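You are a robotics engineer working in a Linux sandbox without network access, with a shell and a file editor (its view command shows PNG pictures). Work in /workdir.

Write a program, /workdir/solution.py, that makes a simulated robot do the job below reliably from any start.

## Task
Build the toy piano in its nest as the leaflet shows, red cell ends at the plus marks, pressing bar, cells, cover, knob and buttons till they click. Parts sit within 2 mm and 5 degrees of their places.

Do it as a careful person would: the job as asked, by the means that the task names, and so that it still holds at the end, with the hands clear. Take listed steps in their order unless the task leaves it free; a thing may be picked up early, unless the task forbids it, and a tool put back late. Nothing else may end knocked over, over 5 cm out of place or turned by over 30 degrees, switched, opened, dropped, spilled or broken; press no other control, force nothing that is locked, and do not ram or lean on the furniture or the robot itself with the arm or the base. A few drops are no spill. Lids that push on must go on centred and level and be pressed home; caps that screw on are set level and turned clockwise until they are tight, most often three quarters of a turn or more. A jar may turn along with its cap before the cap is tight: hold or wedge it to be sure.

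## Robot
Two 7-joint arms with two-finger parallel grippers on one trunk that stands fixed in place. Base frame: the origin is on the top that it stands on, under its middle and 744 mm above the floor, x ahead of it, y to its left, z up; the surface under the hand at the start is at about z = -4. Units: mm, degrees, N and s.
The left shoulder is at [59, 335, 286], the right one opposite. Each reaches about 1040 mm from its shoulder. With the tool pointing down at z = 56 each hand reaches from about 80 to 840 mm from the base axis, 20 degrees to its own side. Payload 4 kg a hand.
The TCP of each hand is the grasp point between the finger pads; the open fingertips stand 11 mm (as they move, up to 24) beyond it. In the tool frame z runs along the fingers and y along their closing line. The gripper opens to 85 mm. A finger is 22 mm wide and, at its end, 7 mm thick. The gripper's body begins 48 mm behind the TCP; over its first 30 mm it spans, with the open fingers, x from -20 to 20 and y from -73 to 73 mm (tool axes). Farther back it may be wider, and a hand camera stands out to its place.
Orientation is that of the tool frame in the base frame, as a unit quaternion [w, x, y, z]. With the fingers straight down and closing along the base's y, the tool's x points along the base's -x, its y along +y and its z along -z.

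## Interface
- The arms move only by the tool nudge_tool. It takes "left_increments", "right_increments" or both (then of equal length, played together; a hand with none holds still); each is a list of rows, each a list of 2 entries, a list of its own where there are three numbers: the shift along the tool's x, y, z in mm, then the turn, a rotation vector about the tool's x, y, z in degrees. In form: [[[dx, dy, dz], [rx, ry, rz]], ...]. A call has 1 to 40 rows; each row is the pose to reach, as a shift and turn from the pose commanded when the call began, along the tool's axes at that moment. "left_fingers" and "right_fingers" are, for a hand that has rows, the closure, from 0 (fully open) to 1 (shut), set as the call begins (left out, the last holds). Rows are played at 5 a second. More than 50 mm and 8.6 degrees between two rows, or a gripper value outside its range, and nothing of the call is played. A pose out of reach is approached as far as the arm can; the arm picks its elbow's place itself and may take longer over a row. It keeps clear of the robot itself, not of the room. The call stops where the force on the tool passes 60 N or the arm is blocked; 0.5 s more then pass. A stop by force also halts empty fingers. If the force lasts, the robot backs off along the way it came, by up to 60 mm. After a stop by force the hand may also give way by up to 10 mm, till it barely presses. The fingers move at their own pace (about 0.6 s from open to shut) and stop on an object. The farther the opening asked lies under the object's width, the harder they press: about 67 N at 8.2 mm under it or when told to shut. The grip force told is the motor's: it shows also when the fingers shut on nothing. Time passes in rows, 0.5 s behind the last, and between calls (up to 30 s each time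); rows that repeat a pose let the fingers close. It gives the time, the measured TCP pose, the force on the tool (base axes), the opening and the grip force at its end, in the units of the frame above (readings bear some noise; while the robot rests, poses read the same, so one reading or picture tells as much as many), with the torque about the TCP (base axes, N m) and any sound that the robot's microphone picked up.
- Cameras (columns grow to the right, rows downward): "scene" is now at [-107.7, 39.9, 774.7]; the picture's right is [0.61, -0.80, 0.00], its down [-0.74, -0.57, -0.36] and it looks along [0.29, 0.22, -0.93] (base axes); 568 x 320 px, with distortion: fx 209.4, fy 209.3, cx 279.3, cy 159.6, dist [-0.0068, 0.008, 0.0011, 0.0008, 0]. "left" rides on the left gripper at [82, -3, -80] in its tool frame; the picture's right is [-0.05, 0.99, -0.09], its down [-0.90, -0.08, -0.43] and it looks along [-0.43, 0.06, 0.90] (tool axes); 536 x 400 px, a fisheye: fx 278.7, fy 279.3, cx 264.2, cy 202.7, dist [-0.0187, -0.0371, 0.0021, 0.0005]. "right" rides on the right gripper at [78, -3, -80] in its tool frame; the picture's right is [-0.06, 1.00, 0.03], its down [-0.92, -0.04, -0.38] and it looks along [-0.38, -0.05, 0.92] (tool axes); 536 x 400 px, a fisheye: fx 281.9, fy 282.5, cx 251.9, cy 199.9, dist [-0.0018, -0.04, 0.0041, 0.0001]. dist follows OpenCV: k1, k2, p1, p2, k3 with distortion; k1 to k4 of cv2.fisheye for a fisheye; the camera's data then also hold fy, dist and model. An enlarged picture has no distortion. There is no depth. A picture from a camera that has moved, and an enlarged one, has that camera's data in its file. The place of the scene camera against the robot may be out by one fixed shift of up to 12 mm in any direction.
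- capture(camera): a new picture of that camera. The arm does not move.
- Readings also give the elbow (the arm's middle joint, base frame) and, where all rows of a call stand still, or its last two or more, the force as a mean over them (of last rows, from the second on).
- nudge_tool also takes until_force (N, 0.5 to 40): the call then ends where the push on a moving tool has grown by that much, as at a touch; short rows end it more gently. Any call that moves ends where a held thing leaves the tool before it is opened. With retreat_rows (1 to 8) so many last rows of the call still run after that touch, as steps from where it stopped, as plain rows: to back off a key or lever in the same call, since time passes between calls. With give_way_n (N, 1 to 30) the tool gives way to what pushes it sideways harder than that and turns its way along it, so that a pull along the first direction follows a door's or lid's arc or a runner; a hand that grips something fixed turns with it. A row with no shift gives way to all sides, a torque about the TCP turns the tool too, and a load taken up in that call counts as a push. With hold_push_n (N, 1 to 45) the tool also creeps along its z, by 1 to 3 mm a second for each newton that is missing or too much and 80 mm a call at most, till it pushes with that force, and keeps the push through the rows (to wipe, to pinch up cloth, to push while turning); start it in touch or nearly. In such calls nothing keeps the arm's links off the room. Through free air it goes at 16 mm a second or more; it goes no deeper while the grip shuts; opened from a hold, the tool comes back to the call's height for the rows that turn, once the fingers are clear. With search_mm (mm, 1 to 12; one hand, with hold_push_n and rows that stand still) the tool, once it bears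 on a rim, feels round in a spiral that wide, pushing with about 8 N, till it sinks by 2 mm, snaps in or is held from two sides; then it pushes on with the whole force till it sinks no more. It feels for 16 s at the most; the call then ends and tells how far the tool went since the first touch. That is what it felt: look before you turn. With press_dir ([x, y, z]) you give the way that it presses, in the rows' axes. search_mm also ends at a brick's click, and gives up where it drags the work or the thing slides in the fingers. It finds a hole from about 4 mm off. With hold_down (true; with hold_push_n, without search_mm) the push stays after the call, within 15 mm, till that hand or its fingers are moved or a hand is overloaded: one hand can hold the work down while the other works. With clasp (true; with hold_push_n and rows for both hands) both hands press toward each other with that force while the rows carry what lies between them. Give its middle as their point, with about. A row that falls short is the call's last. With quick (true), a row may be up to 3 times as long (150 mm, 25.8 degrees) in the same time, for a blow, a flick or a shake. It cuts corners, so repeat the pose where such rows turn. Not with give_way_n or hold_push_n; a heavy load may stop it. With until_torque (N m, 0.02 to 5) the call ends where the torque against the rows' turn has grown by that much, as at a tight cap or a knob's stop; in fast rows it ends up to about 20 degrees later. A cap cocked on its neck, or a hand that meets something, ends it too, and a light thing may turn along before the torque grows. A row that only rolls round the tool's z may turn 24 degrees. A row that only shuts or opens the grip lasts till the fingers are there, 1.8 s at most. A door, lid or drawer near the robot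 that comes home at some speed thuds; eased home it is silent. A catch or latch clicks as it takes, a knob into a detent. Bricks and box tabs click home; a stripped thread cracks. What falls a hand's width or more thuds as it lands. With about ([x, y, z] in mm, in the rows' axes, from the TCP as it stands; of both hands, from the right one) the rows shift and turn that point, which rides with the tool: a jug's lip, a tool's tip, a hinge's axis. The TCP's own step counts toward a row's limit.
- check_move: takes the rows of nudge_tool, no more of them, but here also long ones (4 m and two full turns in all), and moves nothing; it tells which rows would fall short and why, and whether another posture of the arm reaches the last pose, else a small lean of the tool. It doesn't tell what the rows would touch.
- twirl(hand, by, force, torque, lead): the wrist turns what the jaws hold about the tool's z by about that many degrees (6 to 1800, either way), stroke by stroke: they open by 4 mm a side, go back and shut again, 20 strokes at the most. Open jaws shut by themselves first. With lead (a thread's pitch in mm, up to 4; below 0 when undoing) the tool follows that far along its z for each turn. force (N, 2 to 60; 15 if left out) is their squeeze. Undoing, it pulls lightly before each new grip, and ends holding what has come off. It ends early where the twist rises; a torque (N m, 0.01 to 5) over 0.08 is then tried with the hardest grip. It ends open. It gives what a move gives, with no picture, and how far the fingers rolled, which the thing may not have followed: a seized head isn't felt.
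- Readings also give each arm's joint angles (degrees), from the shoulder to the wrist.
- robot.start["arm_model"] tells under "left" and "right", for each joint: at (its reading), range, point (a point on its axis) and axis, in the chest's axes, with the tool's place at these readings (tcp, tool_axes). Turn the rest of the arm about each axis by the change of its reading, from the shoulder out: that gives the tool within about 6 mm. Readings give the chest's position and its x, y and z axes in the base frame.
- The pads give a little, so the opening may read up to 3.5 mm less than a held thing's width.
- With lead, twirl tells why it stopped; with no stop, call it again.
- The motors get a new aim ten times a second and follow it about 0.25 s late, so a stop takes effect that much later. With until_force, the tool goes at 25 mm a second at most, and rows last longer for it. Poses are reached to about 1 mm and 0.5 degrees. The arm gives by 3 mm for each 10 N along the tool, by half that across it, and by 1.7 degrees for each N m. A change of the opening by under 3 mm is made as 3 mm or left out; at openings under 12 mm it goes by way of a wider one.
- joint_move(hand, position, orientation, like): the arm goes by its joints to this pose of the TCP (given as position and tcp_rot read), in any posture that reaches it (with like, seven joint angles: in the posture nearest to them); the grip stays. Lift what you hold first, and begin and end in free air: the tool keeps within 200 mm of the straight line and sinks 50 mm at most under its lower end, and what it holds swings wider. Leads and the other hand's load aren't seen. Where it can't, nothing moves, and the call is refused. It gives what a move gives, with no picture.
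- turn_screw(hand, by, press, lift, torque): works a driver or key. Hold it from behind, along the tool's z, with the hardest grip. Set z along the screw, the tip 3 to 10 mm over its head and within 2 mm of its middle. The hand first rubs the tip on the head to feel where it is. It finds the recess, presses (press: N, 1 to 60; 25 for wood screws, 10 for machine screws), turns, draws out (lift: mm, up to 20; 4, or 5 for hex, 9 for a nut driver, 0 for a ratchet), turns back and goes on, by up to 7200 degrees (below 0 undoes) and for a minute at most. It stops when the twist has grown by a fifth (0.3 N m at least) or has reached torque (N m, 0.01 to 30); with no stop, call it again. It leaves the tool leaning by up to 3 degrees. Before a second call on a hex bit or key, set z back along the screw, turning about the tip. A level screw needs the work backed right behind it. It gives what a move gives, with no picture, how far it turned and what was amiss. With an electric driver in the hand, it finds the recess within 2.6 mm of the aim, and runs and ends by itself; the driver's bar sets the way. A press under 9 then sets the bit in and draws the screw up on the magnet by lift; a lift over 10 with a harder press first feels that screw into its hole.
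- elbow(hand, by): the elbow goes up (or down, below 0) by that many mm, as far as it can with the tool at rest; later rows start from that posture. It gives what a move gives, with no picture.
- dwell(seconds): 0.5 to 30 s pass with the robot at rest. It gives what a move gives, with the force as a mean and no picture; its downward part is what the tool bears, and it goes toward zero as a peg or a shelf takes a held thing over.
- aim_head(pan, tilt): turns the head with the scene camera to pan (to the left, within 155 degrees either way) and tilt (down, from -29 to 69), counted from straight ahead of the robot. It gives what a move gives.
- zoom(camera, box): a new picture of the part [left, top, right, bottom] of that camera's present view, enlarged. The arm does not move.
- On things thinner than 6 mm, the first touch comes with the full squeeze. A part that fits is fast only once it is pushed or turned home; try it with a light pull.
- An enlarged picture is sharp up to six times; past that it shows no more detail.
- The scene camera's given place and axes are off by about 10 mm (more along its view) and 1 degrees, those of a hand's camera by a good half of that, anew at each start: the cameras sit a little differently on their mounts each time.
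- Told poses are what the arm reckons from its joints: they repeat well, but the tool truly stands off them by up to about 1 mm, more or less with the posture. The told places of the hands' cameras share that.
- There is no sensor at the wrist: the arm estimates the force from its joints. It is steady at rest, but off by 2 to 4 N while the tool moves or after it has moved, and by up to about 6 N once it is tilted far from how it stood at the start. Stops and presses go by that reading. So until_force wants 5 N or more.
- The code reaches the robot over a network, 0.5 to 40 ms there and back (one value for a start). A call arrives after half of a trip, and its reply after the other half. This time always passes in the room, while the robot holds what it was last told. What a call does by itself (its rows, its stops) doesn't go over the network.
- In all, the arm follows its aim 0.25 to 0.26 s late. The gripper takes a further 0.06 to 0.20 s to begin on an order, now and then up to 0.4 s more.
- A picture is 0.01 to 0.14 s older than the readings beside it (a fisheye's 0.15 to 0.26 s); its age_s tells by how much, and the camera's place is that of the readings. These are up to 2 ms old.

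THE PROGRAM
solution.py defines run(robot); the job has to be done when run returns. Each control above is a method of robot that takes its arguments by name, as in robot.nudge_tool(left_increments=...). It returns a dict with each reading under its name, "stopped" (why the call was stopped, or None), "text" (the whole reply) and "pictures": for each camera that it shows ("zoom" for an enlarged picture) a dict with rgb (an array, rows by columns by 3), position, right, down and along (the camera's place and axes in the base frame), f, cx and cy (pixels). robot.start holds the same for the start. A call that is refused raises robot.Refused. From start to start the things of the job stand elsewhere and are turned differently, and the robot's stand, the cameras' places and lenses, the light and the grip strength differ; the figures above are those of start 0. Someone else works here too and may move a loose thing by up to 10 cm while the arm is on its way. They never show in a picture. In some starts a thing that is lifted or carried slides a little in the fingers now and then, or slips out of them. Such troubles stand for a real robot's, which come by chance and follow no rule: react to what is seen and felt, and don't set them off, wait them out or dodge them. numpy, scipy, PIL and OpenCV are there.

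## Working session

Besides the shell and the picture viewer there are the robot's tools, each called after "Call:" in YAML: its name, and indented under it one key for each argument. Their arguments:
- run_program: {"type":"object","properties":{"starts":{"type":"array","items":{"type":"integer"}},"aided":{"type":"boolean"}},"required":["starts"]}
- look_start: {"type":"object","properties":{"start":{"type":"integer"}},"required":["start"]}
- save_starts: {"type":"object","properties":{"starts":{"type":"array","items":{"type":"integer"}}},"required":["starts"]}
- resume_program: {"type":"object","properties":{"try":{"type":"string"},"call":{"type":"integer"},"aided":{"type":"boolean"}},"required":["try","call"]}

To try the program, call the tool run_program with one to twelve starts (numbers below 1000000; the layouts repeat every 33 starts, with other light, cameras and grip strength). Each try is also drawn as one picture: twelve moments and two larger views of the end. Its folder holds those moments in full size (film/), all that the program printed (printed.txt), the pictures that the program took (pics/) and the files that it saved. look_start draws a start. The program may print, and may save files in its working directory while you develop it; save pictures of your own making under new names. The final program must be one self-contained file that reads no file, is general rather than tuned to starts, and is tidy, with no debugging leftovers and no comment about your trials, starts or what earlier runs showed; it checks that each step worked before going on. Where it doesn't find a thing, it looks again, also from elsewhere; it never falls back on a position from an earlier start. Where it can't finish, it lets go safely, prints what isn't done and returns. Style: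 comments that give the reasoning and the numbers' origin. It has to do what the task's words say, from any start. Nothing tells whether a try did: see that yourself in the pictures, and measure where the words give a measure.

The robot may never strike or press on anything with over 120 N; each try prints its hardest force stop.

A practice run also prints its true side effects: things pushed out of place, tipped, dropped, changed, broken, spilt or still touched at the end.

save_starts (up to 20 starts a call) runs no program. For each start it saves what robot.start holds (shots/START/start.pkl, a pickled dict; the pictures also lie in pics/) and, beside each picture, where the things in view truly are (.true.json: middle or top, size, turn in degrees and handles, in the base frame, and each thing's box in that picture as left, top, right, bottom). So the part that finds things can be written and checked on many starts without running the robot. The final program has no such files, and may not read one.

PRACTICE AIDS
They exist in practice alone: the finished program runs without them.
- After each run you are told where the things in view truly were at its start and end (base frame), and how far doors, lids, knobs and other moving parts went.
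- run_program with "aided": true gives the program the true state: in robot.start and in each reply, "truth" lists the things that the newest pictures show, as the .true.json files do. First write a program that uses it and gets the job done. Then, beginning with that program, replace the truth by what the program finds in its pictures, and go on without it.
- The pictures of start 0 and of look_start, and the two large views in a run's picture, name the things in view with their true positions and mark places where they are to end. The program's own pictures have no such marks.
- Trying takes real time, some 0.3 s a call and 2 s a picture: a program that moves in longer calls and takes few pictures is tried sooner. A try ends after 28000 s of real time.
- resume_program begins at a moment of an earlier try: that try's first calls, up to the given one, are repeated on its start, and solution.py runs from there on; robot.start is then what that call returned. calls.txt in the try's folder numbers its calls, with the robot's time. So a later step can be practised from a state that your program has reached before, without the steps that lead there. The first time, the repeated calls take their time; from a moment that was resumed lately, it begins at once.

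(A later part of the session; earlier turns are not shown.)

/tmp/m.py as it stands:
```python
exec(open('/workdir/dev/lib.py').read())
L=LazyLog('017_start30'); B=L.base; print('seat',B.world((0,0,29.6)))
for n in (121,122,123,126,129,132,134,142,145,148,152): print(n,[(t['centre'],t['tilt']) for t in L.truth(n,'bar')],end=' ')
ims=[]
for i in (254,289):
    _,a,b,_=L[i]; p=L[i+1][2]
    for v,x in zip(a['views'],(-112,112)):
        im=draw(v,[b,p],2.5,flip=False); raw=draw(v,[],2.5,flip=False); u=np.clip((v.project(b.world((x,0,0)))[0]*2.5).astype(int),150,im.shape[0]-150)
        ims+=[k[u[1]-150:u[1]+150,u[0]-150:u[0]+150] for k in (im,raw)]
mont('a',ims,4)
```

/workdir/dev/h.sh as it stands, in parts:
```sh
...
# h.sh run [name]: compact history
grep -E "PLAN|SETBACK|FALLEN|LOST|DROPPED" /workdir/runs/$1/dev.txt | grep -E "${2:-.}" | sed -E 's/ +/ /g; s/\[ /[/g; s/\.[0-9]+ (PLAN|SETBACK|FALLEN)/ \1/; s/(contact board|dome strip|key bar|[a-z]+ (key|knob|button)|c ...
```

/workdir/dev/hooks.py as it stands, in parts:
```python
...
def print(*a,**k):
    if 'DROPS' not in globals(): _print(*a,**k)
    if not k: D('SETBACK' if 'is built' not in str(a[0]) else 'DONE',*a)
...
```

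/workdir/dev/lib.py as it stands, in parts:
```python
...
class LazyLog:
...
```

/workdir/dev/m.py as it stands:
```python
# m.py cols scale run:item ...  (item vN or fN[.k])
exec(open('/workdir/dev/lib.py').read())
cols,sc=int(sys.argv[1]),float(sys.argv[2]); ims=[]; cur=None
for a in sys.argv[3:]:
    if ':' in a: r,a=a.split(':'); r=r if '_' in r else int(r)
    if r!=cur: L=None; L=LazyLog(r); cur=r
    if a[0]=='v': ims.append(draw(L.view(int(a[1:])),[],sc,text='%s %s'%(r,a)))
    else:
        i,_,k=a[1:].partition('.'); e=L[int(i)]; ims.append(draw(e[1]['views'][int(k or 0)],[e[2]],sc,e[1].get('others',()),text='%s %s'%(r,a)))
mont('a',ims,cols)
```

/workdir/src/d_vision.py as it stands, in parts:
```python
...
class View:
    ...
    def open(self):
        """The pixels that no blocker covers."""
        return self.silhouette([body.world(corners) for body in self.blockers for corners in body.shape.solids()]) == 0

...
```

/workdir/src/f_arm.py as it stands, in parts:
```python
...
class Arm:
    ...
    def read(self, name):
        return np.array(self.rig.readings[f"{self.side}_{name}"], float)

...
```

Call:
run_program:
  starts: [253,254,255,256,257,258,259,260,263,264,265]
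  aided: true

```text
start 253: the program ran to its end; ended at 2895 s after 1225 calls; force stops 2, the hardest at 73 N; side effects: piano tray was pushed out of place; picture: runs/049_start253/film.png
truly, at the start (base frame, mm): contact board middle [445.0, -68.0, 6.0], turned 88.0 degrees; dome strip middle [497.0, -67.0, 8.0], turned -91.0 degrees; red piano key middle [596.0, 240.0, -1.0], turned 64.0 degrees; orange piano key middle [473.0, 254.0, 3.0], turned 177.0 degrees; yellow piano key middle [340.0, 163.0, 3.0], turned -77.0 degrees; green piano key middle [295.0, 261.0, 3.0], turned 84.0 degrees; teal piano key middle [307.0, 323.0, 3.0], turned 91.0 degrees; blue piano key middle [422.0, 363.0, 3.0], turned -44.0 degrees; purple piano key middle [106.0, 142.0, -1.0], turned 27.0 degrees; pink piano key middle [398.0, 450.0, -1.0], turned 123.0 degrees; large speaker middle [643.0, -499.0, -2.0], turned 45.0 degrees; key bar middle [549.0, -68.0, 9.0], turned 80.0 degrees; dry cell middle [401.0, -288.0, 5.0], turned -176.0 degrees; dry cell middle [362.0, -367.0, 5.0], turned -164.0 degrees; dry cell middle [304.0, -430.0, -1.0], turned -16.0 degrees; piano cover middle [177.0, -373.0, 15.0], turned -93.0 degrees
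truly, at the end (base frame, mm): contact board middle [254.0, -62.0, 5.0], turned -92.0 degrees; dome strip middle [254.0, -62.0, 11.0], turned -91.0 degrees; red piano key middle [284.0, 35.0, 22.0], turned -92.0 degrees; orange piano key middle [283.0, 8.0, 22.0], turned -92.0 degrees; yellow piano key middle [282.0, -21.0, 22.0], turned -91.0 degrees; green piano key middle [282.0, -49.0, 22.0], turned -91.0 degrees; teal piano key middle [281.0, -77.0, 22.0], turned -91.0 degrees; blue piano key middle [280.0, -105.0, 22.0], turned -91.0 degrees; purple piano key middle [280.0, -133.0, 22.0], turned -91.0 degrees; pink piano key middle [279.0, -161.0, 22.0], turned -91.0 degrees; large speaker middle [643.0, -499.0, -2.0], turned 45.0 degrees; key bar middle [571.0, -81.0, -4.0], turned 88.0 degrees; dry cell middle [401.0, -288.0, 5.0], turned -176.0 degrees; dry cell middle [362.0, -367.0, 5.0], turned -164.0 degrees; dry cell middle [304.0, -430.0, -1.0], turned -16.0 degrees; piano cover middle [177.0, -373.0, 15.0], turned -93.0 degrees
contact board: it slipped out of the fingers
dome strip: it slipped out of the fingers
dome strip: the fingers met something beside it
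dome strip: it slipped out of the fingers
dome strip: it slipped out of the fingers
key bar: it is not where it was thought to be
key bar: it is not where it was thought to be
key bar: it is not where it was thought to be
key bar: it is not where it was thought to be
key bar: no camera can get over it
key bar: the fingers met something beside it
key bar: the fingers met something beside it
key bar: it is not where it was thought to be
key bar: it is not where it was thought to be
key bar: it is not where it was thought to be
key bar: it is not where it was thought to be
key bar: it slipped out of the fingers
key bar: the fingers closed to 3.1 mm with 30 N on a part 8.0 mm wide
key bar: the left hand fell short
key bar: it is not where it was thought to be
key bar: it is not where it was thought to be
Stopped, as the key bar could not be fitted. Not fitted: key bar, speaker, cell 1, cell 2, cell 3, cover, purple knob, red button, yellow button, green button.

start 254: the program ran to its end; ended at 1503 s after 801 calls; force stops 0; side effects: none; picture: runs/049_start254/film.png
truly, at the start (base frame, mm): contact board middle [406.0, 284.0, 12.0], turned -94.0 degrees; dome strip middle [461.0, 289.0, 14.0], turned -86.0 degrees; red piano key middle [163.0, 602.0, 8.0], turned 82.0 degrees; orange piano key middle [128.0, 197.0, 4.0], turned -153.0 degrees; yellow piano key middle [308.0, 667.0, 8.0], turned -86.0 degrees; green piano key middle [323.0, 546.0, 8.0], turned -31.0 degrees; teal piano key middle [163.0, 491.0, 8.0], turned -96.0 degrees; blue piano key middle [143.0, 684.0, 8.0], turned -101.0 degrees; purple piano key middle [305.0, 617.0, 8.0], turned 96.0 degrees; pink piano key middle [436.0, 579.0, 4.0], turned 19.0 degrees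; large speaker middle [535.0, 13.0, 4.0], turned 68.0 degrees; key bar middle [509.0, 274.0, 15.0], turned 100.0 degrees; dry cell middle [381.0, 127.0, 4.0], turned 179.0 degrees; dry cell middle [411.0, -60.0, 11.0], turned -135.0 degrees; dry cell middle [313.0, -70.0, 5.0], turned -122.0 degrees; piano cover middle [165.0, -74.0, 21.0], turned -77.0 degrees
truly, at the end (base frame, mm): contact board middle [219.0, 273.0, 11.0], turned -86.0 degrees; dome strip middle [218.0, 273.0, 17.0], turned -86.0 degrees; red piano key middle [239.0, 373.0, 28.0], turned -86.0 degrees; orange piano key middle [241.0, 345.0, 28.0], turned -86.0 degrees; yellow piano key middle [243.0, 317.0, 28.0], turned -86.0 degrees; green piano key middle [246.0, 289.0, 28.0], turned -86.0 degrees; teal piano key middle [248.0, 261.0, 28.0], turned -87.0 degrees; blue piano key middle [250.0, 233.0, 28.0], turned -86.0 degrees; purple piano key middle [251.0, 205.0, 28.0], turned -86.0 degrees; pink piano key middle [253.0, 177.0, 28.0], turned -86.0 degrees; large speaker middle [322.0, 377.0, 15.0], turned 118.0 degrees; key bar middle [291.0, 278.0, 38.0], turned 94.0 degrees; dry cell middle [337.0, 208.0, 20.0], turned -86.0 degrees; dry cell middle [329.0, 317.0, 20.0], turned -86.0 degrees; dry cell middle [333.0, 263.0, 20.0], turned -86.0 degrees; piano cover middle [311.0, 279.0, 47.0], turned -86.0 degrees
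orange key: it does not lie as it was seen
cell 3: the fingers met something beside it
cell 3: the fingers met something beside it
cell 3: the fingers met something beside it
cell 3: the fingers met something beside it
cell 3: the fingers met something beside it
cover: it slipped out of the fingers
The piano is built.

start 255: the program ran to its end; ended at 1825 s after 930 calls; force stops 0; side effects: none; picture: runs/049_start255/film.png
truly, at the start (base frame, mm): contact board middle [391.0, -198.0, 13.0], turned 102.0 degrees; dome strip middle [443.0, -195.0, 14.0], turned -88.0 degrees; red piano key middle [388.0, 25.0, 10.0], turned -84.0 degrees; orange piano key middle [206.0, 148.0, 10.0], turned 127.0 degrees; yellow piano key middle [93.0, 124.0, 6.0], turned -160.0 degrees; green piano key middle [242.0, 66.0, 10.0], turned 112.0 degrees; teal piano key middle [545.0, 89.0, 6.0], turned 56.0 degrees; blue piano key middle [303.0, 223.0, 10.0], turned -106.0 degrees; purple piano key middle [210.0, 12.0, 10.0], turned -97.0 degrees; pink piano key middle [367.0, 148.0, 10.0], turned 67.0 degrees; large speaker middle [465.0, -384.0, 12.0], turned 60.0 degrees; key bar middle [497.0, -195.0, 17.0], turned 90.0 degrees; dry cell middle [354.0, -432.0, 16.0], turned -78.0 degrees; dry cell middle [373.0, -520.0, 16.0], turned -78.0 degrees; dry cell middle [343.0, -671.0, 6.0], turned -101.0 degrees; piano cover middle [94.0, -524.0, 23.0], turned 20.0 degrees
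truly, at the end (base frame, mm): contact board middle [200.0, -206.0, 13.0], turned 92.0 degrees; dome strip middle [199.0, -206.0, 19.0], turned 92.0 degrees; red piano key middle [223.0, -104.0, 30.0], turned -87.0 degrees; orange piano key middle [225.0, -132.0, 30.0], turned -88.0 degrees; yellow piano key middle [226.0, -162.0, 30.0], turned -87.0 degrees; green piano key middle [227.0, -190.0, 30.0], turned -87.0 degrees; teal piano key middle [228.0, -219.0, 30.0], turned -88.0 degrees; blue piano key middle [229.0, -248.0, 30.0], turned -88.0 degrees; purple piano key middle [230.0, -276.0, 30.0], turned -87.0 degrees; pink piano key middle [232.0, -305.0, 30.0], turned -87.0 degrees; large speaker middle [308.0, -102.0, 17.0], turned 19.0 degrees; key bar middle [273.0, -202.0, 41.0], turned -88.0 degrees; dry cell middle [316.0, -219.0, 21.0], turned -87.0 degrees; dry cell middle [313.0, -164.0, 22.0], turned -88.0 degrees; dry cell middle [318.0, -274.0, 22.0], turned -87.0 degrees; piano cover middle [293.0, -202.0, 50.0], turned -88.0 degrees
purple key: it does not lie as it was seen
key bar: the fingers closed to 5.8 mm with 0 N on a part 14.3 mm wide
cell 2: it slipped out of the fingers
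cell 2: it is not where it was thought to be
cell 2: the fingers met something beside it
cell 2: the fingers met something beside it
cell 2: the fingers met something beside it
cell 2: the fingers met something beside it
cell 2: the fingers met something beside it
cell 2: the fingers met something beside it
red button: it slipped out of the fingers
red button: the fingers met something beside it
The piano is built.

start 256: the program ran to its end; ended at 1500 s after 781 calls; force stops 0; side effects: none; picture: runs/049_start256/film.png
truly, at the start (base frame, mm): contact board middle [386.0, 377.0, 8.0], turned -71.0 degrees; dome strip middle [437.0, 388.0, 9.0], turned -82.0 degrees; red piano key middle [15.0, 494.0, 0.0], turned 149.0 degrees; orange piano key middle [204.0, 652.0, 4.0], turned 78.0 degrees; yellow piano key middle [233.0, 781.0, 4.0], turned 109.0 degrees; green piano key middle [354.0, 767.0, 4.0], turned -161.0 degrees; teal piano key middle [360.0, 661.0, 4.0], turned -102.0 degrees; blue piano key middle [339.0, 605.0, 4.0], turned 76.0 degrees; purple piano key middle [483.0, 712.0, 0.0], turned -140.0 degrees; pink piano key middle [239.0, 722.0, 4.0], turned 72.0 degrees; large speaker middle [543.0, 112.0, -1.0], turned 82.0 degrees; key bar middle [491.0, 388.0, 11.0], turned 98.0 degrees; dry cell middle [375.0, 175.0, 10.0], turned -89.0 degrees; dry cell middle [415.0, 85.0, 6.0], turned 103.0 degrees; dry cell middle [367.0, -95.0, 0.0], turned -88.0 degrees; piano cover middle [235.0, 44.0, 16.0], turned -73.0 degrees
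truly, at the end (base frame, mm): contact board middle [202.0, 370.0, 7.0], turned -81.0 degrees; dome strip middle [202.0, 370.0, 12.0], turned 99.0 degrees; red piano key middle [214.0, 472.0, 24.0], turned -81.0 degrees; orange piano key middle [219.0, 444.0, 24.0], turned -81.0 degrees; yellow piano key middle [223.0, 416.0, 24.0], turned -81.0 degrees; green piano key middle [227.0, 389.0, 24.0], turned -81.0 degrees; teal piano key middle [232.0, 361.0, 24.0], turned -81.0 degrees; blue piano key middle [236.0, 333.0, 24.0], turned -81.0 degrees; purple piano key middle [241.0, 306.0, 24.0], turned -81.0 degrees; pink piano key middle [245.0, 278.0, 24.0], turned -81.0 degrees; large speaker middle [296.0, 483.0, 10.0], turned 134.0 degrees; key bar middle [273.0, 382.0, 34.0], turned -81.0 degrees; dry cell middle [308.0, 424.0, 15.0], turned -81.0 degrees; dry cell middle [317.0, 371.0, 15.0], turned -81.0 degrees; dry cell middle [325.0, 317.0, 15.0], turned -81.0 degrees; piano cover middle [293.0, 385.0, 43.0], turned -81.0 degrees
dome strip: it slipped out of the fingers
red key: the right hand has no free way
red key: the right hand has no free way
All parts are fitted, but these do not look right: blue key.

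start 257: the program ran to its end; ended at 1051 s after 633 calls; force stops 0; side effects: none; picture: runs/049_start257/film.png
truly, at the start (base frame, mm): contact board middle [476.0, 310.0, 4.0], turned 90.0 degrees; dome strip middle [527.0, 300.0, 6.0], turned -97.0 degrees; red piano key middle [614.0, 589.0, -2.0], turned 179.0 degrees; orange piano key middle [286.0, 704.0, 1.0], turned -121.0 degrees; yellow piano key middle [405.0, 700.0, 1.0], turned -75.0 degrees; green piano key middle [204.0, 616.0, 1.0], turned -91.0 degrees; teal piano key middle [318.0, 548.0, 1.0], turned -108.0 degrees; blue piano key middle [240.0, 674.0, 1.0], turned 70.0 degrees; purple piano key middle [289.0, 789.0, 1.0], turned -95.0 degrees; pink piano key middle [340.0, 631.0, 1.0], turned 105.0 degrees; large speaker middle [589.0, -97.0, -3.0], turned 15.0 degrees; key bar middle [564.0, 299.0, 8.0], turned 79.0 degrees; dry cell middle [355.0, 109.0, -2.0], turned 44.0 degrees; dry cell middle [346.0, 25.0, -2.0], turned 57.0 degrees; dry cell middle [408.0, -48.0, 4.0], turned 177.0 degrees; piano cover middle [175.0, 40.0, 14.0], turned -97.0 degrees
truly, at the end (base frame, mm): contact board middle [286.0, 327.0, 4.0], turned 83.0 degrees; dome strip middle [286.0, 327.0, 10.0], turned -97.0 degrees; red piano key middle [325.0, 422.0, 21.0], turned -96.0 degrees; orange piano key middle [322.0, 394.0, 21.0], turned -97.0 degrees; yellow piano key middle [319.0, 366.0, 21.0], turned -97.0 degrees; green piano key middle [315.0, 338.0, 21.0], turned -96.0 degrees; teal piano key middle [312.0, 310.0, 21.0], turned -97.0 degrees; blue piano key middle [309.0, 282.0, 21.0], turned -97.0 degrees; purple piano key middle [306.0, 254.0, 21.0], turned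 -96.0 degrees; pink piano key middle [302.0, 227.0, 21.0], turned -97.0 degrees; large speaker middle [407.0, 410.0, 8.0], turned 38.0 degrees; key bar middle [358.0, 319.0, 31.0], turned 83.0 degrees; dry cell middle [390.0, 243.0, 13.0], turned -96.0 degrees; dry cell middle [396.0, 296.0, 13.0], turned -96.0 degrees; dry cell middle [403.0, 350.0, 13.0], turned -96.0 degrees; piano cover middle [378.0, 317.0, 40.0], turned -97.0 degrees
orange key: it does not lie as it was seen
cell 1: it slipped out of the fingers
The piano is built.

start 258: the program ran to its end; ended at 1141 s after 651 calls; force stops 0; side effects: none; picture: runs/049_start258/film.png
truly, at the start (base frame, mm): contact board middle [469.0, 302.0, 8.0], turned 80.0 degrees; dome strip middle [523.0, 295.0, 9.0], turned -98.0 degrees; red piano key middle [326.0, 553.0, 4.0], turned -87.0 degrees; orange piano key middle [440.0, 650.0, 4.0], turned -125.0 degrees; yellow piano key middle [447.0, 591.0, 4.0], turned -111.0 degrees; green piano key middle [199.0, 420.0, 0.0], turned 150.0 degrees; teal piano key middle [193.0, 572.0, 0.0], turned -16.0 degrees; blue piano key middle [457.0, 829.0, 0.0], turned 84.0 degrees; purple piano key middle [594.0, 679.0, 0.0], turned -24.0 degrees; pink piano key middle [463.0, 520.0, 4.0], turned -93.0 degrees; large speaker middle [606.0, 17.0, -1.0], turned -108.0 degrees; key bar middle [564.0, 293.0, 11.0], turned 80.0 degrees; dry cell middle [357.0, 122.0, 0.0], turned 39.0 degrees; dry cell middle [364.0, -28.0, 6.0], turned -61.0 degrees; dry cell middle [397.0, -147.0, 4.0], turned 61.0 degrees; piano cover middle [196.0, 20.0, 15.0], turned 113.0 degrees
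truly, at the end (base frame, mm): contact board middle [300.0, 333.0, 6.0], turned 82.0 degrees; dome strip middle [300.0, 332.0, 12.0], turned -98.0 degrees; red piano key middle [339.0, 420.0, 22.0], turned -98.0 degrees; orange piano key middle [335.0, 394.0, 22.0], turned -98.0 degrees; yellow piano key middle [331.0, 368.0, 22.0], turned -97.0 degrees; green piano key middle [327.0, 342.0, 22.0], turned -98.0 degrees; teal piano key middle [324.0, 316.0, 22.0], turned -98.0 degrees; blue piano key middle [320.0, 289.0, 22.0], turned -98.0 degrees; purple piano key middle [316.0, 263.0, 22.0], turned -98.0 degrees; pink piano key middle [312.0, 237.0, 22.0], turned -97.0 degrees; large speaker middle [417.0, 407.0, 10.0], turned 63.0 degrees; key bar middle [367.0, 323.0, 32.0], turned -98.0 degrees; dry cell middle [411.0, 351.0, 14.0], turned -98.0 degrees; dry cell middle [403.0, 300.0, 14.0], turned -98.0 degrees; piano cover middle [386.0, 320.0, 40.0], turned -98.0 degrees; volume knob middle [381.0, 231.0, 47.0], turned 22.0 degrees
The piano is built.

start 259: the program ran to its end; ended at 1220 s after 710 calls; force stops 0; side effects: none; picture: runs/049_start259/film.png
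truly, at the start (base frame, mm): contact board middle [446.0, -112.0, 11.0], turned -80.0 degrees; dome strip middle [492.0, -102.0, 12.0], turned -74.0 degrees; red piano key middle [246.0, 327.0, 4.0], turned 92.0 degrees; orange piano key middle [242.0, 91.0, 8.0], turned 102.0 degrees; yellow piano key middle [367.0, 144.0, 8.0], turned -93.0 degrees; green piano key middle [346.0, 234.0, 8.0], turned -51.0 degrees; teal piano key middle [373.0, 71.0, 8.0], turned 106.0 degrees; blue piano key middle [237.0, 44.0, 8.0], turned 105.0 degrees; purple piano key middle [210.0, 142.0, 8.0], turned 84.0 degrees; pink piano key middle [511.0, 189.0, 4.0], turned -100.0 degrees; large speaker middle [605.0, -439.0, 9.0], turned -104.0 degrees; key bar middle [527.0, -88.0, 14.0], turned 105.0 degrees; dry cell middle [487.0, -356.0, 10.0], turned -21.0 degrees; dry cell middle [482.0, -470.0, 14.0], turned -76.0 degrees; dry cell middle [418.0, -603.0, 4.0], turned 50.0 degrees; piano cover middle [284.0, -491.0, 21.0], turned -156.0 degrees
truly, at the end (base frame, mm): contact board middle [265.0, -177.0, 11.0], turned 104.0 degrees; dome strip middle [264.0, -177.0, 17.0], turned -76.0 degrees; red piano key middle [267.0, -73.0, 28.0], turned -76.0 degrees; orange piano key middle [274.0, -101.0, 28.0], turned -76.0 degrees; yellow piano key middle [281.0, -129.0, 28.0], turned -76.0 degrees; green piano key middle [289.0, -156.0, 28.0], turned -76.0 degrees; teal piano key middle [295.0, -185.0, 28.0], turned -75.0 degrees; blue piano key middle [303.0, -212.0, 28.0], turned -76.0 degrees; purple piano key middle [310.0, -240.0, 28.0], turned -76.0 degrees; pink piano key middle [317.0, -268.0, 28.0], turned -76.0 degrees; large speaker middle [350.0, -55.0,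 14.0], turned -104.0 degrees; key bar middle [336.0, -159.0, 38.0], turned -76.0 degrees; dry cell middle [368.0, -113.0, 20.0], turned -75.0 degrees; dry cell middle [381.0, -167.0, 19.0], turned -76.0 degrees; dry cell middle [395.0, -220.0, 19.0], turned -76.0 degrees; piano cover middle [356.0, -154.0, 48.0], turned -76.0 degrees
blue key: it does not lie as it was seen
The piano is built.

start 260: the program ran to its end; ended at 1352 s after 727 calls; force stops 0; side effects: none; picture: runs/049_start260/film.png
truly, at the start (base frame, mm): contact board middle [347.0, 436.0, 10.0], turned 96.0 degrees; dome strip middle [398.0, 450.0, 11.0], turned -79.0 degrees; red piano key middle [124.0, 646.0, 7.0], turned -63.0 degrees; orange piano key middle [-61.0, 610.0, 3.0], turned -158.0 degrees; yellow piano key middle [412.0, 766.0, 3.0], turned -33.0 degrees; green piano key middle [-27.0, 491.0, 3.0], turned 68.0 degrees; teal piano key middle [274.0, 701.0, 7.0], turned -105.0 degrees; blue piano key middle [117.0, 742.0, 7.0], turned 174.0 degrees; purple piano key middle [279.0, 772.0, 7.0], turned -87.0 degrees; pink piano key middle [243.0, 836.0, 7.0], turned 61.0 degrees; large speaker middle [600.0, 30.0, 2.0], turned 68.0 degrees; key bar middle [446.0, 449.0, 13.0], turned 111.0 degrees; dry cell middle [402.0, 209.0, 8.0], turned 149.0 degrees; dry cell middle [271.0, 78.0, 3.0], turned -58.0 degrees; dry cell middle [365.0, -63.0, 3.0], turned -144.0 degrees; piano cover middle [182.0, 88.0, 18.0], turned -75.0 degrees
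truly, at the end (base frame, mm): contact board middle [164.0, 404.0, 9.0], turned 101.0 degrees; dome strip middle [164.0, 405.0, 14.0], turned -79.0 degrees; red piano key middle [171.0, 499.0, 25.0], turned -79.0 degrees; orange piano key middle [177.0, 474.0, 25.0], turned -79.0 degrees; yellow piano key middle [182.0, 448.0, 25.0], turned -79.0 degrees; green piano key middle [187.0, 422.0, 25.0], turned -78.0 degrees; teal piano key middle [192.0, 397.0, 25.0], turned -79.0 degrees; blue piano key middle [197.0, 371.0, 25.0], turned -79.0 degrees; purple piano key middle [202.0, 345.0, 25.0], turned -79.0 degrees; pink piano key middle [207.0, 320.0, 25.0], turned -79.0 degrees; large speaker middle [249.0, 512.0, 12.0], turned -55.0 degrees; key bar middle [230.0, 417.0, 34.0], turned 101.0 degrees; dry cell middle [261.0, 458.0, 17.0], turned -79.0 degrees; dry cell middle [281.0, 359.0, 17.0], turned -79.0 degrees; dry cell middle [271.0, 408.0, 17.0], turned -79.0 degrees; piano cover middle [248.0, 421.0, 42.0], turned -79.0 degrees
The piano is built.

start 263: the program ran to its end; ended at 1121 s after 655 calls; force stops 0; side effects: none; picture: runs/049_start263/film.png
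truly, at the start (base frame, mm): contact board middle [440.0, 413.0, 11.0], turned 86.0 degrees; dome strip middle [488.0, 414.0, 12.0], turned -92.0 degrees; red piano key middle [455.0, 736.0, 8.0], turned 102.0 degrees; orange piano key middle [296.0, 673.0, 8.0], turned -117.0 degrees; yellow piano key middle [111.0, 676.0, 4.0], turned -21.0 degrees; green piano key middle [621.0, 687.0, 4.0], turned -66.0 degrees; teal piano key middle [302.0, 761.0, 8.0], turned -125.0 degrees; blue piano key middle [443.0, 653.0, 8.0], turned 87.0 degrees; purple piano key middle [445.0, 926.0, 4.0], turned -79.0 degrees; pink piano key middle [360.0, 806.0, 8.0], turned 70.0 degrees; large speaker middle [537.0, 98.0, 3.0], turned -31.0 degrees; key bar middle [542.0, 401.0, 14.0], turned 90.0 degrees; dry cell middle [389.0, 159.0, 10.0], turned -92.0 degrees; dry cell middle [355.0, 81.0, 14.0], turned -92.0 degrees; dry cell middle [352.0, -54.0, 10.0], turned 108.0 degrees; piano cover middle [142.0, 136.0, 21.0], turned -88.0 degrees
truly, at the end (base frame, mm): contact board middle [244.0, 420.0, 11.0], turned -92.0 degrees; dome strip middle [244.0, 420.0, 17.0], turned 88.0 degrees; red piano key middle [275.0, 519.0, 28.0], turned -91.0 degrees; orange piano key middle [274.0, 491.0, 28.0], turned -92.0 degrees; yellow piano key middle [273.0, 463.0, 28.0], turned -91.0 degrees; green piano key middle [273.0, 434.0, 28.0], turned -91.0 degrees; teal piano key middle [272.0, 405.0, 28.0], turned -92.0 degrees; blue piano key middle [271.0, 376.0, 28.0], turned -91.0 degrees; purple piano key middle [270.0, 347.0, 28.0], turned -91.0 degrees; pink piano key middle [269.0, 319.0, 28.0], turned -91.0 degrees; large speaker middle [360.0, 515.0, 14.0], turned 13.0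 degrees; key bar middle [318.0, 418.0, 38.0], turned 88.0 degrees; dry cell middle [359.0, 399.0, 19.0], turned -92.0 degrees; dry cell middle [361.0, 454.0, 20.0], turned -91.0 degrees; dry cell middle [358.0, 343.0, 19.0], turned -92.0 degrees; piano cover middle [338.0, 418.0, 47.0], turned -92.0 degrees
red key: it does not lie as it was seen
purple key: something is in the way on the free spot
The piano is built.

start 264: the program ran to its end; ended at 1222 s after 684 calls; force stops 0; side effects: none; picture: runs/049_start264/film.png
truly, at the start (base frame, mm): contact board middle [411.0, 283.0, 10.0], turned -85.0 degrees; dome strip middle [462.0, 286.0, 11.0], turned -83.0 degrees; red piano key middle [267.0, 573.0, 7.0], turned 45.0 degrees; orange piano key middle [419.0, 451.0, 3.0], turned -76.0 degrees; yellow piano key middle [467.0, 601.0, 3.0], turned -117.0 degrees; green piano key middle [315.0, 653.0, 7.0], turned 74.0 degrees; teal piano key middle [305.0, 613.0, 7.0], turned 66.0 degrees; blue piano key middle [135.0, 551.0, 7.0], turned -141.0 degrees; purple piano key middle [199.0, 712.0, 7.0], turned 73.0 degrees; pink piano key middle [164.0, 669.0, 7.0], turned 80.0 degrees; large speaker middle [388.0, -220.0, 2.0], turned 126.0 degrees; key bar middle [504.0, 278.0, 13.0], turned 99.0 degrees; dry cell middle [415.0, 115.0, 9.0], turned -84.0 degrees; dry cell middle [384.0, -27.0, 13.0], turned -82.0 degrees; dry cell middle [455.0, -149.0, 9.0], turned -25.0 degrees; piano cover middle [168.0, -31.0, 20.0], turned -73.0 degrees
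truly, at the end (base frame, mm): contact board middle [219.0, 258.0, 10.0], turned 97.0 degrees; dome strip middle [220.0, 258.0, 16.0], turned -83.0 degrees; red piano key middle [236.0, 361.0, 27.0], turned -83.0 degrees; orange piano key middle [240.0, 333.0, 27.0], turned -83.0 degrees; yellow piano key middle [243.0, 304.0, 27.0], turned -83.0 degrees; green piano key middle [246.0, 276.0, 27.0], turned -84.0 degrees; teal piano key middle [249.0, 248.0, 27.0], turned -84.0 degrees; blue piano key middle [253.0, 219.0, 27.0], turned -84.0 degrees; purple piano key middle [257.0, 190.0, 27.0], turned -83.0 degrees; pink piano key middle [259.0, 162.0, 27.0], turned -84.0 degrees; large speaker middle [322.0, 369.0, 14.0], turned 140.0 degrees; key bar middle [293.0, 267.0, 38.0], turned -83.0 degrees; dry cell middle [343.0, 199.0, 18.0], turned -84.0 degrees; dry cell middle [331.0, 308.0, 19.0], turned -83.0 degrees; dry cell middle [337.0, 253.0, 19.0], turned -84.0 degrees; piano cover middle [314.0, 269.0, 47.0], turned -83.0 degrees
cell 3: it slipped out of the fingers
The piano is built.

start 265: the program ran to its end; ended at 1240 s after 695 calls; force stops 0; side effects: none; picture: runs/049_start265/film.png
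truly, at the start (base frame, mm): contact board middle [422.0, -24.0, 12.0], turned 100.0 degrees; dome strip middle [473.0, -27.0, 13.0], turned -89.0 degrees; red piano key middle [406.0, 323.0, 8.0], turned 139.0 degrees; orange piano key middle [101.0, 180.0, 4.0], turned 12.0 degrees; yellow piano key middle [263.0, 263.0, 8.0], turned 158.0 degrees; green piano key middle [364.0, 172.0, 8.0], turned -51.0 degrees; teal piano key middle [541.0, 241.0, 4.0], turned 147.0 degrees; blue piano key middle [333.0, 457.0, 4.0], turned 56.0 degrees; purple piano key middle [126.0, 7.0, 4.0], turned 170.0 degrees; pink piano key middle [320.0, 250.0, 8.0], turned 1.0 degrees; large speaker middle [573.0, -325.0, 3.0], turned 49.0 degrees; key bar middle [521.0, -46.0, 15.0], turned 85.0 degrees; dry cell middle [383.0, -217.0, 4.0], turned 155.0 degrees; dry cell middle [423.0, -379.0, 10.0], turned 176.0 degrees; dry cell middle [357.0, -517.0, 4.0], turned 125.0 degrees; piano cover middle [248.0, -384.0, 20.0], turned -86.0 degrees
truly, at the end (base frame, mm): contact board middle [241.0, -57.0, 11.0], turned -89.0 degrees; dome strip middle [241.0, -56.0, 16.0], turned 91.0 degrees; red piano key middle [267.0, 42.0, 28.0], turned -89.0 degrees; orange piano key middle [267.0, 14.0, 28.0], turned -89.0 degrees; yellow piano key middle [268.0, -14.0, 28.0], turned -89.0 degrees; green piano key middle [268.0, -42.0, 28.0], turned -89.0 degrees; teal piano key middle [268.0, -70.0, 28.0], turned -89.0 degrees; blue piano key middle [269.0, -98.0, 28.0], turned -88.0 degrees; purple piano key middle [270.0, -126.0, 28.0], turned -89.0 degrees; pink piano key middle [270.0, -154.0, 28.0], turned -89.0 degrees; large speaker middle [349.0, 42.0, 14.0], turned -112.0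 degrees; key bar middle [313.0, -55.0, 37.0], turned -89.0 degrees; dry cell middle [354.0, -72.0, 19.0], turned -90.0 degrees; dry cell middle [353.0, -18.0, 20.0], turned -89.0 degrees; dry cell middle [355.0, -126.0, 19.0], turned -89.0 degrees; piano cover middle [333.0, -55.0, 47.0], turned -89.0 degrees
cell 2: the fingers met something beside it
cell 2: the fingers met something beside it
cell 2: the fingers met something beside it
cell 2: the fingers met something beside it
The piano is built.
```

```bash
cd /workdir && grep -E "TRY.*(board|strip|bar)|PLAN (contact|dome|key bar)|SETBACK|FALLEN|STOP.*(passed|limit|block|60)" runs/049_start253/dev.txt | grep -v "changed by as" | sed -E 's/ +/ /g; s/cpu [0-9]+//; s/it is not where it was thought to be/not there/' | grep -v "TRY" | cut -c1-175 | head -60
```

```text
 169.4 PLAN contact board [444.23 -67.67 5.81] tilt 1 left Grip [14 0] 22 0 0 30 
 185.2 SETBACK contact board: it slipped out of the fingers
 211.9 FALLEN #56 contact board [23, 22, 21] sc 0.93 n 1396 [422.07 -73.97 14.8 ] up [-0.07 0.17 0.98]  [([422.0, -74.0, 15.0], 11)]
 211.9 PLAN contact board [422.07 -73.97 14.8 ] tilt 10 right Grip [14 0] 22 0 0 30 
 258.8 PLAN dome strip [497.59 -67.1 7.35] tilt 0 right Grip [0 0] 16 0 13 19 
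 286.7 SETBACK dome strip: it slipped out of the fingers
 308.6 FALLEN #232 dome strip [37, 36, 35] sc 0.61 n 2176 [258.07 -61.12 14.47] up [0.02 0.4 0.91]  [([257.0, -62.0, 16.0], 23)]
 308.6 PLAN dome strip [258.07 -61.12 14.47] tilt 24 left Grip [0 0] 16 0 13 64 
 347.6 SETBACK dome strip: the fingers met something beside it
 368.6 FALLEN #374 dome strip [41, 40, 39] sc 0.67 n 2185 [258.71 -61.57 14.39] up [0.02 0.4 0.92]  [([257.0, -62.0, 15.0], 23)]
 368.6 PLAN dome strip [258.71 -61.57 14.39] tilt 24 left Pinch [-41. 0. 1.4] 16 90 0 39 
 409.1 SETBACK dome strip: it slipped out of the fingers
 426.4 FALLEN #516 dome strip [45, 44, 43] sc 0.53 n 1082 [498.2 -96.35 6.41] up [-0.04 0.45 -0.89]  [([496.0, -98.0, 7.0], 154)]
 426.4 PLAN dome strip [498.2 -96.35 6.41] tilt 153 left Pinch [28. 0. 1.4] 16 -90 0 81 
 549.4 FALLEN #658 dome strip [49, 48, 47] sc 0.72 n 2308 [497.19 -68.03 6.79] up [-0. -0. 1.]  [([497.0, -68.0, 8.0], 0)]
 549.4 PLAN dome strip [497.19 -68.03 6.79] tilt 0 right Grip [0 0] 16 0 20 41 
 583.8 SETBACK dome strip: it slipped out of the fingers
 618.2 FALLEN #800 dome strip [53, 52, 51] sc 0.70 n 2311 [496.81 -68.36 6.58] up [-0. -0.01 1. ]  [([497.0, -69.0, 8.0], 0)]
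 618.2 PLAN dome strip [496.81 -68.36 6.58] tilt 0 left Grip [0 0] 16 0 20 52 
1118.0 SETBACK key bar: not there
1236.1 SETBACK key bar: not there
1386.4 SETBACK key bar: not there
1538.7 SETBACK key bar: not there
1708.8 SETBACK key bar: no camera can get over it
1728.5 FALLEN #1314 key bar [230, 229, 228] sc 0.28 n 949 [224.86 -66.52 14.82] up [ 0. 1. -0.]  []
1728.5 PLAN key bar [224.86 -66.52 14.82] tilt 90 left Pinch [5 0 4] 8 -90 0 303 
1762.2 SETBACK key bar: the fingers met something beside it
1778.7 FALLEN #1528 key bar [234, 233, 232] sc 0.24 n 949 [224.8 -63.53 15.35] up [0. 1. 0.]  []
1778.7 PLAN key bar [224.8 -63.53 15.35] tilt 90 left Pinch [-26 0 4] 8 -90 0 307 
1800.4 SETBACK key bar: the fingers met something beside it
1813.0 FALLEN #1742 key bar [238, 237, 236] sc 0.18 n 949 [225.01 -57.72 15.31] up [0. 1. 0.]  []
1813.0 SETBACK key bar: not there
1965.3 FALLEN #1953 key bar [264, 263, 262] sc 0.08 n 1034 [341.06 76.74 4.1 ] up [-0. 0.93 0.37]  []
1965.3 SETBACK key bar: not there
2140.6 FALLEN #2163 key bar [289, 288, 287] sc 0.15 n 1176 [414.26 -60.19 32.45] up [ 0. -0.54 0.84]  []
2140.6 SETBACK key bar: not there
2340.3 FALLEN #2375 key bar [316, 315, 314] sc 0.14 n 1170 [ 127.18 -372.51 18.66] up [ 0. -0.9 0.43]  []
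2340.3 SETBACK key bar: not there
2541.8 FALLEN #2590 key bar [346, 345, 344] sc 0.35 n 1170 [341.78 397.56 -0.7 ] up [-0. 0.93 0.38]  []
2541.8 PLAN key bar [341.78 397.56 -0.7 ] tilt 68 left Pinch [0 0 4] 8 90 0 61 
2566.5 c1098 nudge l fly<travel<hand_over 17 p [447.8, 364.2, 121.4] F [2.0, -0.3, -0.5] o 0.0 27.1 q [-34, 24, -16, 124, -32, 27, 39] STOP stopped in row 16 (left hand): the 
2566.5 SETBACK key bar: it slipped out of the fingers
2588.4 FALLEN #2804 key bar [350, 349, 348] sc 0.27 n 1133 [471.28 373.2 2.1 ] up [0. 1. 0.]  []
2588.4 PLAN key bar [471.28 373.2 2.1 ] tilt 90 left Pinch [-14 0 4] 8 -90 0 52 
2610.4 SETBACK key bar: the fingers closed to 3.1 mm with 30 N on a part 8.0 mm wide
2622.7 FALLEN #3018 key bar [354, 353, 352] sc 0.32 n 1155 [462.86 374.94 -5.44] up [-0. 0.98 -0.21]  []
2622.7 PLAN key bar [462.86 374.94 -5.44] tilt 102 left Pinch [14 0 4] 8 90 0 57 
2649.1 c1130 nudge l fly<travel<hand_over 17 p [513.1, 340.2, 126.5] F [2.1, -1.4, -1.8] o 7.8 33.3 q [-9, 26, 2, 115, -30, 30, -104] STOP stopped in row 14 (left hand): the a
2653.3 c1132 joint l fly<travel<hand_over 0 p [547.5, 249.8, 237.7] F [1.2, -4.1, -1.9] o 5.9 33.9 q [11, 13, 7, 114, -21, 26, -87] STOP stopped (left hand): the arm was block
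2655.6 c1133 nudge l move<change_posture<fly 26 p [540.1, 218.9, 259.3] F [-1.9, -3.2, -4.0] o 7.8 33.2 q [-12, 9, -18, 124, -59, 12, -28] STOP stopped in row 9 (left hand): t
2655.6 SETBACK key bar: the left hand fell short
2658.2 c1134 nudge l fly<travel<set_aside 15 p [564.4, 181.0, 271.9] F [-1.1, -1.8, -6.3] o 4.3 31.0 q [7, 10, -6, 120, -37, 9, -60] STOP stopped in row 8 (left hand): the arm
2662.7 c1136 joint l fly<travel<set_aside 0 p [506.9, 47.0, 304.6] F [-0.5, -2.1, -0.2] o 4.3 31.3 q [48, 11, 15, 104, 5, 33, -120] STOP stopped (left hand): the force on the 
2664.3 c1137 nudge l move<change_posture<fly 17 p [470.5, 17.8, 295.8] F [-0.3, -1.6, -1.4] o 4.3 30.8 q [55, 12, 15, 104, 8, 38, -131] STOP stopped in row 6 (left hand): the 
2679.1 FALLEN #3232 key bar [358, 357, 356] sc 0.00 n 802 [462.74 -69.54 61.22] up [-0.18 0.91 0.37]  []
2679.1 SETBACK key bar: not there
2872.9 FALLEN #3443 key bar [384, 383, 382] sc 0.06 n 1190 [487.31 173.13 38.24] up [ 0.16 -0.86 0.49]  []
2872.9 SETBACK key bar: not there
2872.9 SETBACK Stopped, as the key bar could not be fitted. Not fitted: key bar, speaker, cell 1, cell 2, cell 3, cover, purple knob, red button, yellow button, green button.
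```

```bash
cd /workdir && awk '$1>1100 && $1<1240' runs/049_start253/dev.txt | grep -E "view|spot.*bar" | sed -E 's/ +/ /g; s/<advance.*//' | cut -c1-110 | head -24; python3 - <<'EOF'
exec(open('/workdir/dev/lib.py').read())
L=LazyLog('049_start253'); last=None
for e in L.raw:
    if e[0]=='view':
        t=[t for t in e[2] or [] if 'key bar' in t['name']]
        if t and (t[0]['centre'],t[0]['tilt'])!=last: last=(t[0]['centre'],t[0]['tilt']); print(e[1]['n'],e[1]['time'],e[1]['who'][:30],last,t[0]['yaw'])
EOF
cat src/k_search.py
```

```text
1118.0 view 145 right look_from<inspect
1118.0 spot 145 key bar 0.21[569 -58]
1118.0 view 146 right look_about<settle<inspect
1118.0 spot 146 key bar 0.28[569 -58]
1122.9 view 147 right survey<next_sighting
1122.9 spot 147 key bar 0.24[566 -54] 0.35[567 -13]
1127.1 view 148 right survey<next_sighting
1127.1 spot 148 key bar 0.28[566 -53] 0.21[566 -9] 0.21[566 -6] 0.23[563 -52]
1131.7 view 149 right survey<next_sighting
1136.7 view 150 right survey<next_sighting
1140.2 view 151 right survey<next_sighting
1144.4 view 152 right survey<next_sighting
1144.4 spot 152 key bar 0.20[425 -58]
1149.1 view 153 right survey<next_sighting
1157.7 view 154 right survey<next_sighting
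1157.7 spot 154 key bar 0.29[348 397] 0.26[331 394] 0.22[347 397] 0.24[348 397]
1165.5 view 155 right survey<next_sighting
1178.8 view 156 left survey<next_sighting
1184.7 view 157 left survey<next_sighting
1184.7 spot 157 key bar 0.23[315 546]
1192.4 view 158 right survey<next_sighting
1198.1 view 159 right survey<next_sighting
1198.1 spot 159 key bar 0.47[567 -55] 0.23[568 2] 0.23[567 -57]
1210.2 view 160 right survey<next_sighting
0 12.6 right calibrate<run<run ([549.0, -68.0, 9.0], 0) 80.0
35 302.9 right look_from<examine<advanc ([550.0, -68.0, 9.0], 0) 80.0
43 420.7 left look_from<examine<advance ([551.0, -64.0, 9.0], 0) 80.0
47 529.6 right look_from<examine<advanc ([554.0, -56.0, 9.0], 10) 82.0
51 597.9 right look_from<examine<advanc ([568.0, -54.0, 1.0], 122) 89.0
55 675.7 left look_over<measure<insert ([569.0, -55.0, 2.0], 120) 89.0
348 2574.1 left look_from<examine<advance ([566.0, -81.0, 0.0], 131) 89.0
356 2673.2 left look_from<examine<advance ([571.0, -81.0, -4.0], 180) 88.0
# ---------------------------------------------------------------------------
# Keeping track of what lies where on the table.
# ---------------------------------------------------------------------------
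class Table:
    def __init__(self, arms, base, parts):
        self.arms, self.room, self.base, self.parts = arms, arms[0].room, base, parts
        # The bench ends about 620 mm to the left of the base and 370 before it; the wall is 420 behind it.
        grid = np.array(list(itertools.product(span(600, 40), span(360, 40) + 30, [-FLOOR_HEIGHT])))
        points = apply(base.pose, grid)
        self.points = points[[self.room.clearance(np.append(p, 0)[None]) > -20 for p in points]]
        self.unseen = np.ones(len(self.points))
        self.sightings = {part.looks: [] for part in parts}     # the best first
        self.refuted = {part.looks: [] for part in parts}       # those that a closer look did not bear out
        self.key_hues = []
        # Where both arms reach, from x = 0 to 800 and y = -550 to 550 in cells of 2 mm: whether it looked bare.
        self.bare = np.zeros((400, 550), np.uint8)

    @cached_property
    def lookouts(self):
        """Poses high above the table, each with the points that its camera sees steeply, past the fingers."""
        found = []
        for arm, bearing, radius, spin, tilt in itertools.product(
                self.arms, range(-90, 91, 18), (260, 380, 500, 620), (0, 80, -80, 155, -155), (0, 20)):
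            T = arm.charted([bearing, radius, self.room.table + 270, 0, 0, spin]) @ turn(Y * tilt)
            if arm.posture(T) and arm.clearance(T, WIDE) > 30:
                camera = T @ arm.mount
                q = apply(inv(camera), self.points)
                ray = unit(self.points - camera[:3, 3])
                found.append((arm, T, (np.abs(q[:, :2]).max(1) < 0.68 * q[:, 2]) & (ray[:, 2] < -0.75)
                              & (ray @ T[:3, 0] > -0.6 * ray @ T[:3, 2])))
        return found

    def survey(self, weights):
        """Takes the picture that shows most of the weighted, unseen points for the least travel, if there is one."""
        wanted = weights * self.unseen
        arm, T, seen = max(self.lookouts, key=lambda c: c[2] @ wanted / (c[0].effort(c[1]) + 30 + 15 * c[0].parked))
        if seen @ wanted < 0.5:
            return False
        self.lookouts = [c for c in self.lookouts if c[1] is not T]
        with suppress(Setback):
            arm.travel(T, WIDE)
            view = arm.look(apply(arm.pose @ arm.mount, around(Z, 0.78)))
            self.unseen[seen] = 0
            self.note(view, view.on_level(view.centre - (0, 60), self.room.table), 300)
        return True

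    def note(self, view, middle, reach):
        """Looks in the view for bare table, and for the parts that have not yet been seen clearly."""
        x, y = np.indices(self.bare.shape)
        uv = view.project(np.dstack([2 * x, 2 * y - 550, 0 * x + self.room.table]))[0]
        shown = view.shows(uv) & (sample(cv2.erode(np.uint8(view.open), np.ones((15, 15))), uv) > 0)
        self.bare[shown] = sample(cv2.dilate(np.uint8(view.steps | (view.chroma() > 0.5)), np.ones((5, 5))), uv)[shown] == 0
        waiting = [part for part in self.parts if not part.seated]
        for looks, part in {part.looks: part for part in waiting[::-1]}.items():
            known = self.sightings[looks]
            if sum(body.score > 0.7 and self.could_be(part, body) for body in known) < sum(other.looks == looks for other in waiting):
                found = spot(view, part, self.room.table, self.base.scale, middle, reach)
                found = [body for body in found if self.loose(part, body)]
                self.key_hues += [body.hue for body in found if part.kind is KEY and body.score > 0.6]
                known += found
                known.sort(key=lambda body: -body.score)
                known[:] = [body for i, body in enumerate(known) if all(apart(body, other) > 11 for other in known[:i])]
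        for part in waiting:
            self.tune(part)

    @property
    def hue_shift(self):
        """The hues of all keys are shifted alike, by up to half of the step from red to orange."""
        shifts = span(15, 1)
        misses = np.abs(wrap(np.subtract.outer(np.subtract.outer(self.key_hues, shifts), list(HUES.values())))).min(2)
        return shifts[np.argmin(np.sum(np.minimum(misses, 12) ** 2, axis=0) + shifts ** 2 / 4)]

    def tune(self, part):
        """Sets the hues in which a key is sought; for one that may have fallen on the base, short of the base's."""
        if part.kind is KEY:
            part.hue = HUES[part.colour] + self.hue_shift
            step = wrap(self.base.hue - part.hue)
            if part.astray and 8 < abs(step) < 34:
                part.hue += step / 2 - np.copysign(17, step)

    def could_be(self, part, body):
        """Whether a key's hue is nearer to that part's than to any other key's."""
        return body.hue is None or part.colour == min(HUES, key=lambda name: abs(wrap(body.hue - self.hue_shift - HUES[name])))

    def look_about(self, arm, body):
        """A thing that was moved lies within 100 mm; all else may have changed as well."""
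        self.unseen[:] = 1
        self.note(arm.look(around(body.middle, 110 + body.size / 2)), body.middle, 130)

    def loose(self, part, body):
        """Whether it is neither printed on a leaflet nor built in; the ends of two cells in line look like one more."""
        seated = [Body(part.kind.shape, shift(self.base.world(other.seat[:3, 3])) @ turn(rotvec(self.base.pose)))
                  for other in self.parts if other.seated and other.looks == part.looks]
        return (self.room.clearance(np.append(body.middle, 0)[None]) > -12
                and not any(covers(other, body, 8) and abs(other.pose[:3, 0] @ body.pose[:3, 0]) > 0.97 for other in seated))

    def forget(self, body):
        """Clears the place of a body that is about to be taken: look-alikes go with the thing itself."""
        corners = body.shape.corners()
        outline = body.world(corners * 1.1 + 5 * np.sign(corners - corners.mean(0)))[:, 1::-1] / 2 + (275, 0)
        cv2.fillConvexPoly(self.bare, cv2.convexHull(np.int32(outline)), 1)
        for known in self.sightings.values():
            known[:] = [other for other in known if not covers(body, other)]

    def credit(self, part, body):
        """A sighting's score; less where a closer look found nothing, where another part fits better, or far from a fall."""
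        rivals = [other for looks, known in self.sightings.items() for other in known
                  if looks[0] != part.kind.name and other.score > body.score]
        doubts = (sum(covers(other, body) for other in rivals) + 2 * (not self.could_be(part, body))
                  + sum(covers(other, body, 14) for other in self.refuted[part.looks]))
        return body.score * 0.6 ** doubts / (1 + part.astray * apart(body, part.body or self.base) / 400)

    def next_sighting(self, part):
        """The likeliest place of the part. If none is known, looks around its last place first, then everywhere."""
        known, credit = self.sightings[part.looks], partial(self.credit, part)
        for _ in range(3):
            for reach in (130, 300, np.inf):
                near = np.linalg.norm(self.points - (part.body or self.base).middle, axis=1) < reach
                while max(map(credit, known), default=0) < 0.33 and self.survey(near):
                    pass
            if known:
                return known.pop(int(np.argmax([credit(body) for body in known])))
            self.unseen[:] = 1
            part.astray = True
        raise Lost(f"the {part.name} is nowhere to be seen")

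    def neighbours(self, body):
        return [other for known in self.sightings.values() for other in known
                if other.score > 0.6 and 14 < apart(body, other) < 160]

    def free_spots(self, part, attitude):
        """Poses on bare table, with room for the fingers, for the part lying so; the handiest for both arms first."""
        shape = part.kind.laid
        corners = apply(attitude, shape.corners() * self.base.scale)
        lo, hi = corners.min(0), corners.max(0)
        resting = shift(-(lo[0] + hi[0]) / 2, -(lo[1] + hi[1]) / 2, -lo[2]) @ attitude
        if part.kind.long and part.home is not None:
            yield from (part.home @ turn(Z * yaw) @ resting for yaw in (0, 180))
        spots = [shift(x, y, self.room.table) for x in range(160, 660, 25) for y in range(-400, 401, 25)]
        spots.sort(key=lambda T: max(abs(np.linalg.norm((T[:3, 3] - arm.shoulder)[:2]) - 440) for arm in self.arms))
        margin = 20 if max(hi - lo) < 110 else 10
        patch = np.array(list(itertools.product(*(span((b - a) / 2 + margin, 2) for a, b in zip(lo[:2], hi)), [0])))
        # The cover's top is as plain as the table.
        taken = [self.base] + [body for known in self.sightings.values() for body in known if body.score > 0.5]
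        for T, yaw in itertools.product(spots, range(0, 360, 30)):
            x, y, z = apply(T @ turn(Z * yaw), patch).T
            pose = T @ turn(Z * yaw) @ resting
            if (self.bare[np.int32(x / 2), np.int32(y / 2 + 275)].all() and self.room.clearance(np.c_[x, y, z, 0 * z]) > 0
                    and not any(covers(body, Body(shape, pose)) for body in taken)):
                yield pose


def covers(body, other, margin=5):
    """Whether the other one's middle lies on the body, seen from above."""
    lo, hi = body.shape.corners()[[0, -1], :2]
    return bool(np.all(np.abs(body.local(other.middle)[:2] - (lo + hi) / 2) < (hi - lo) / 2 + margin))
```

```bash
cd /workdir && python3 dev/m.py 4 0.62 049_start253:v45 v49 v53 v145 v146 v159 v346 v230
```

```text
(no output)
```

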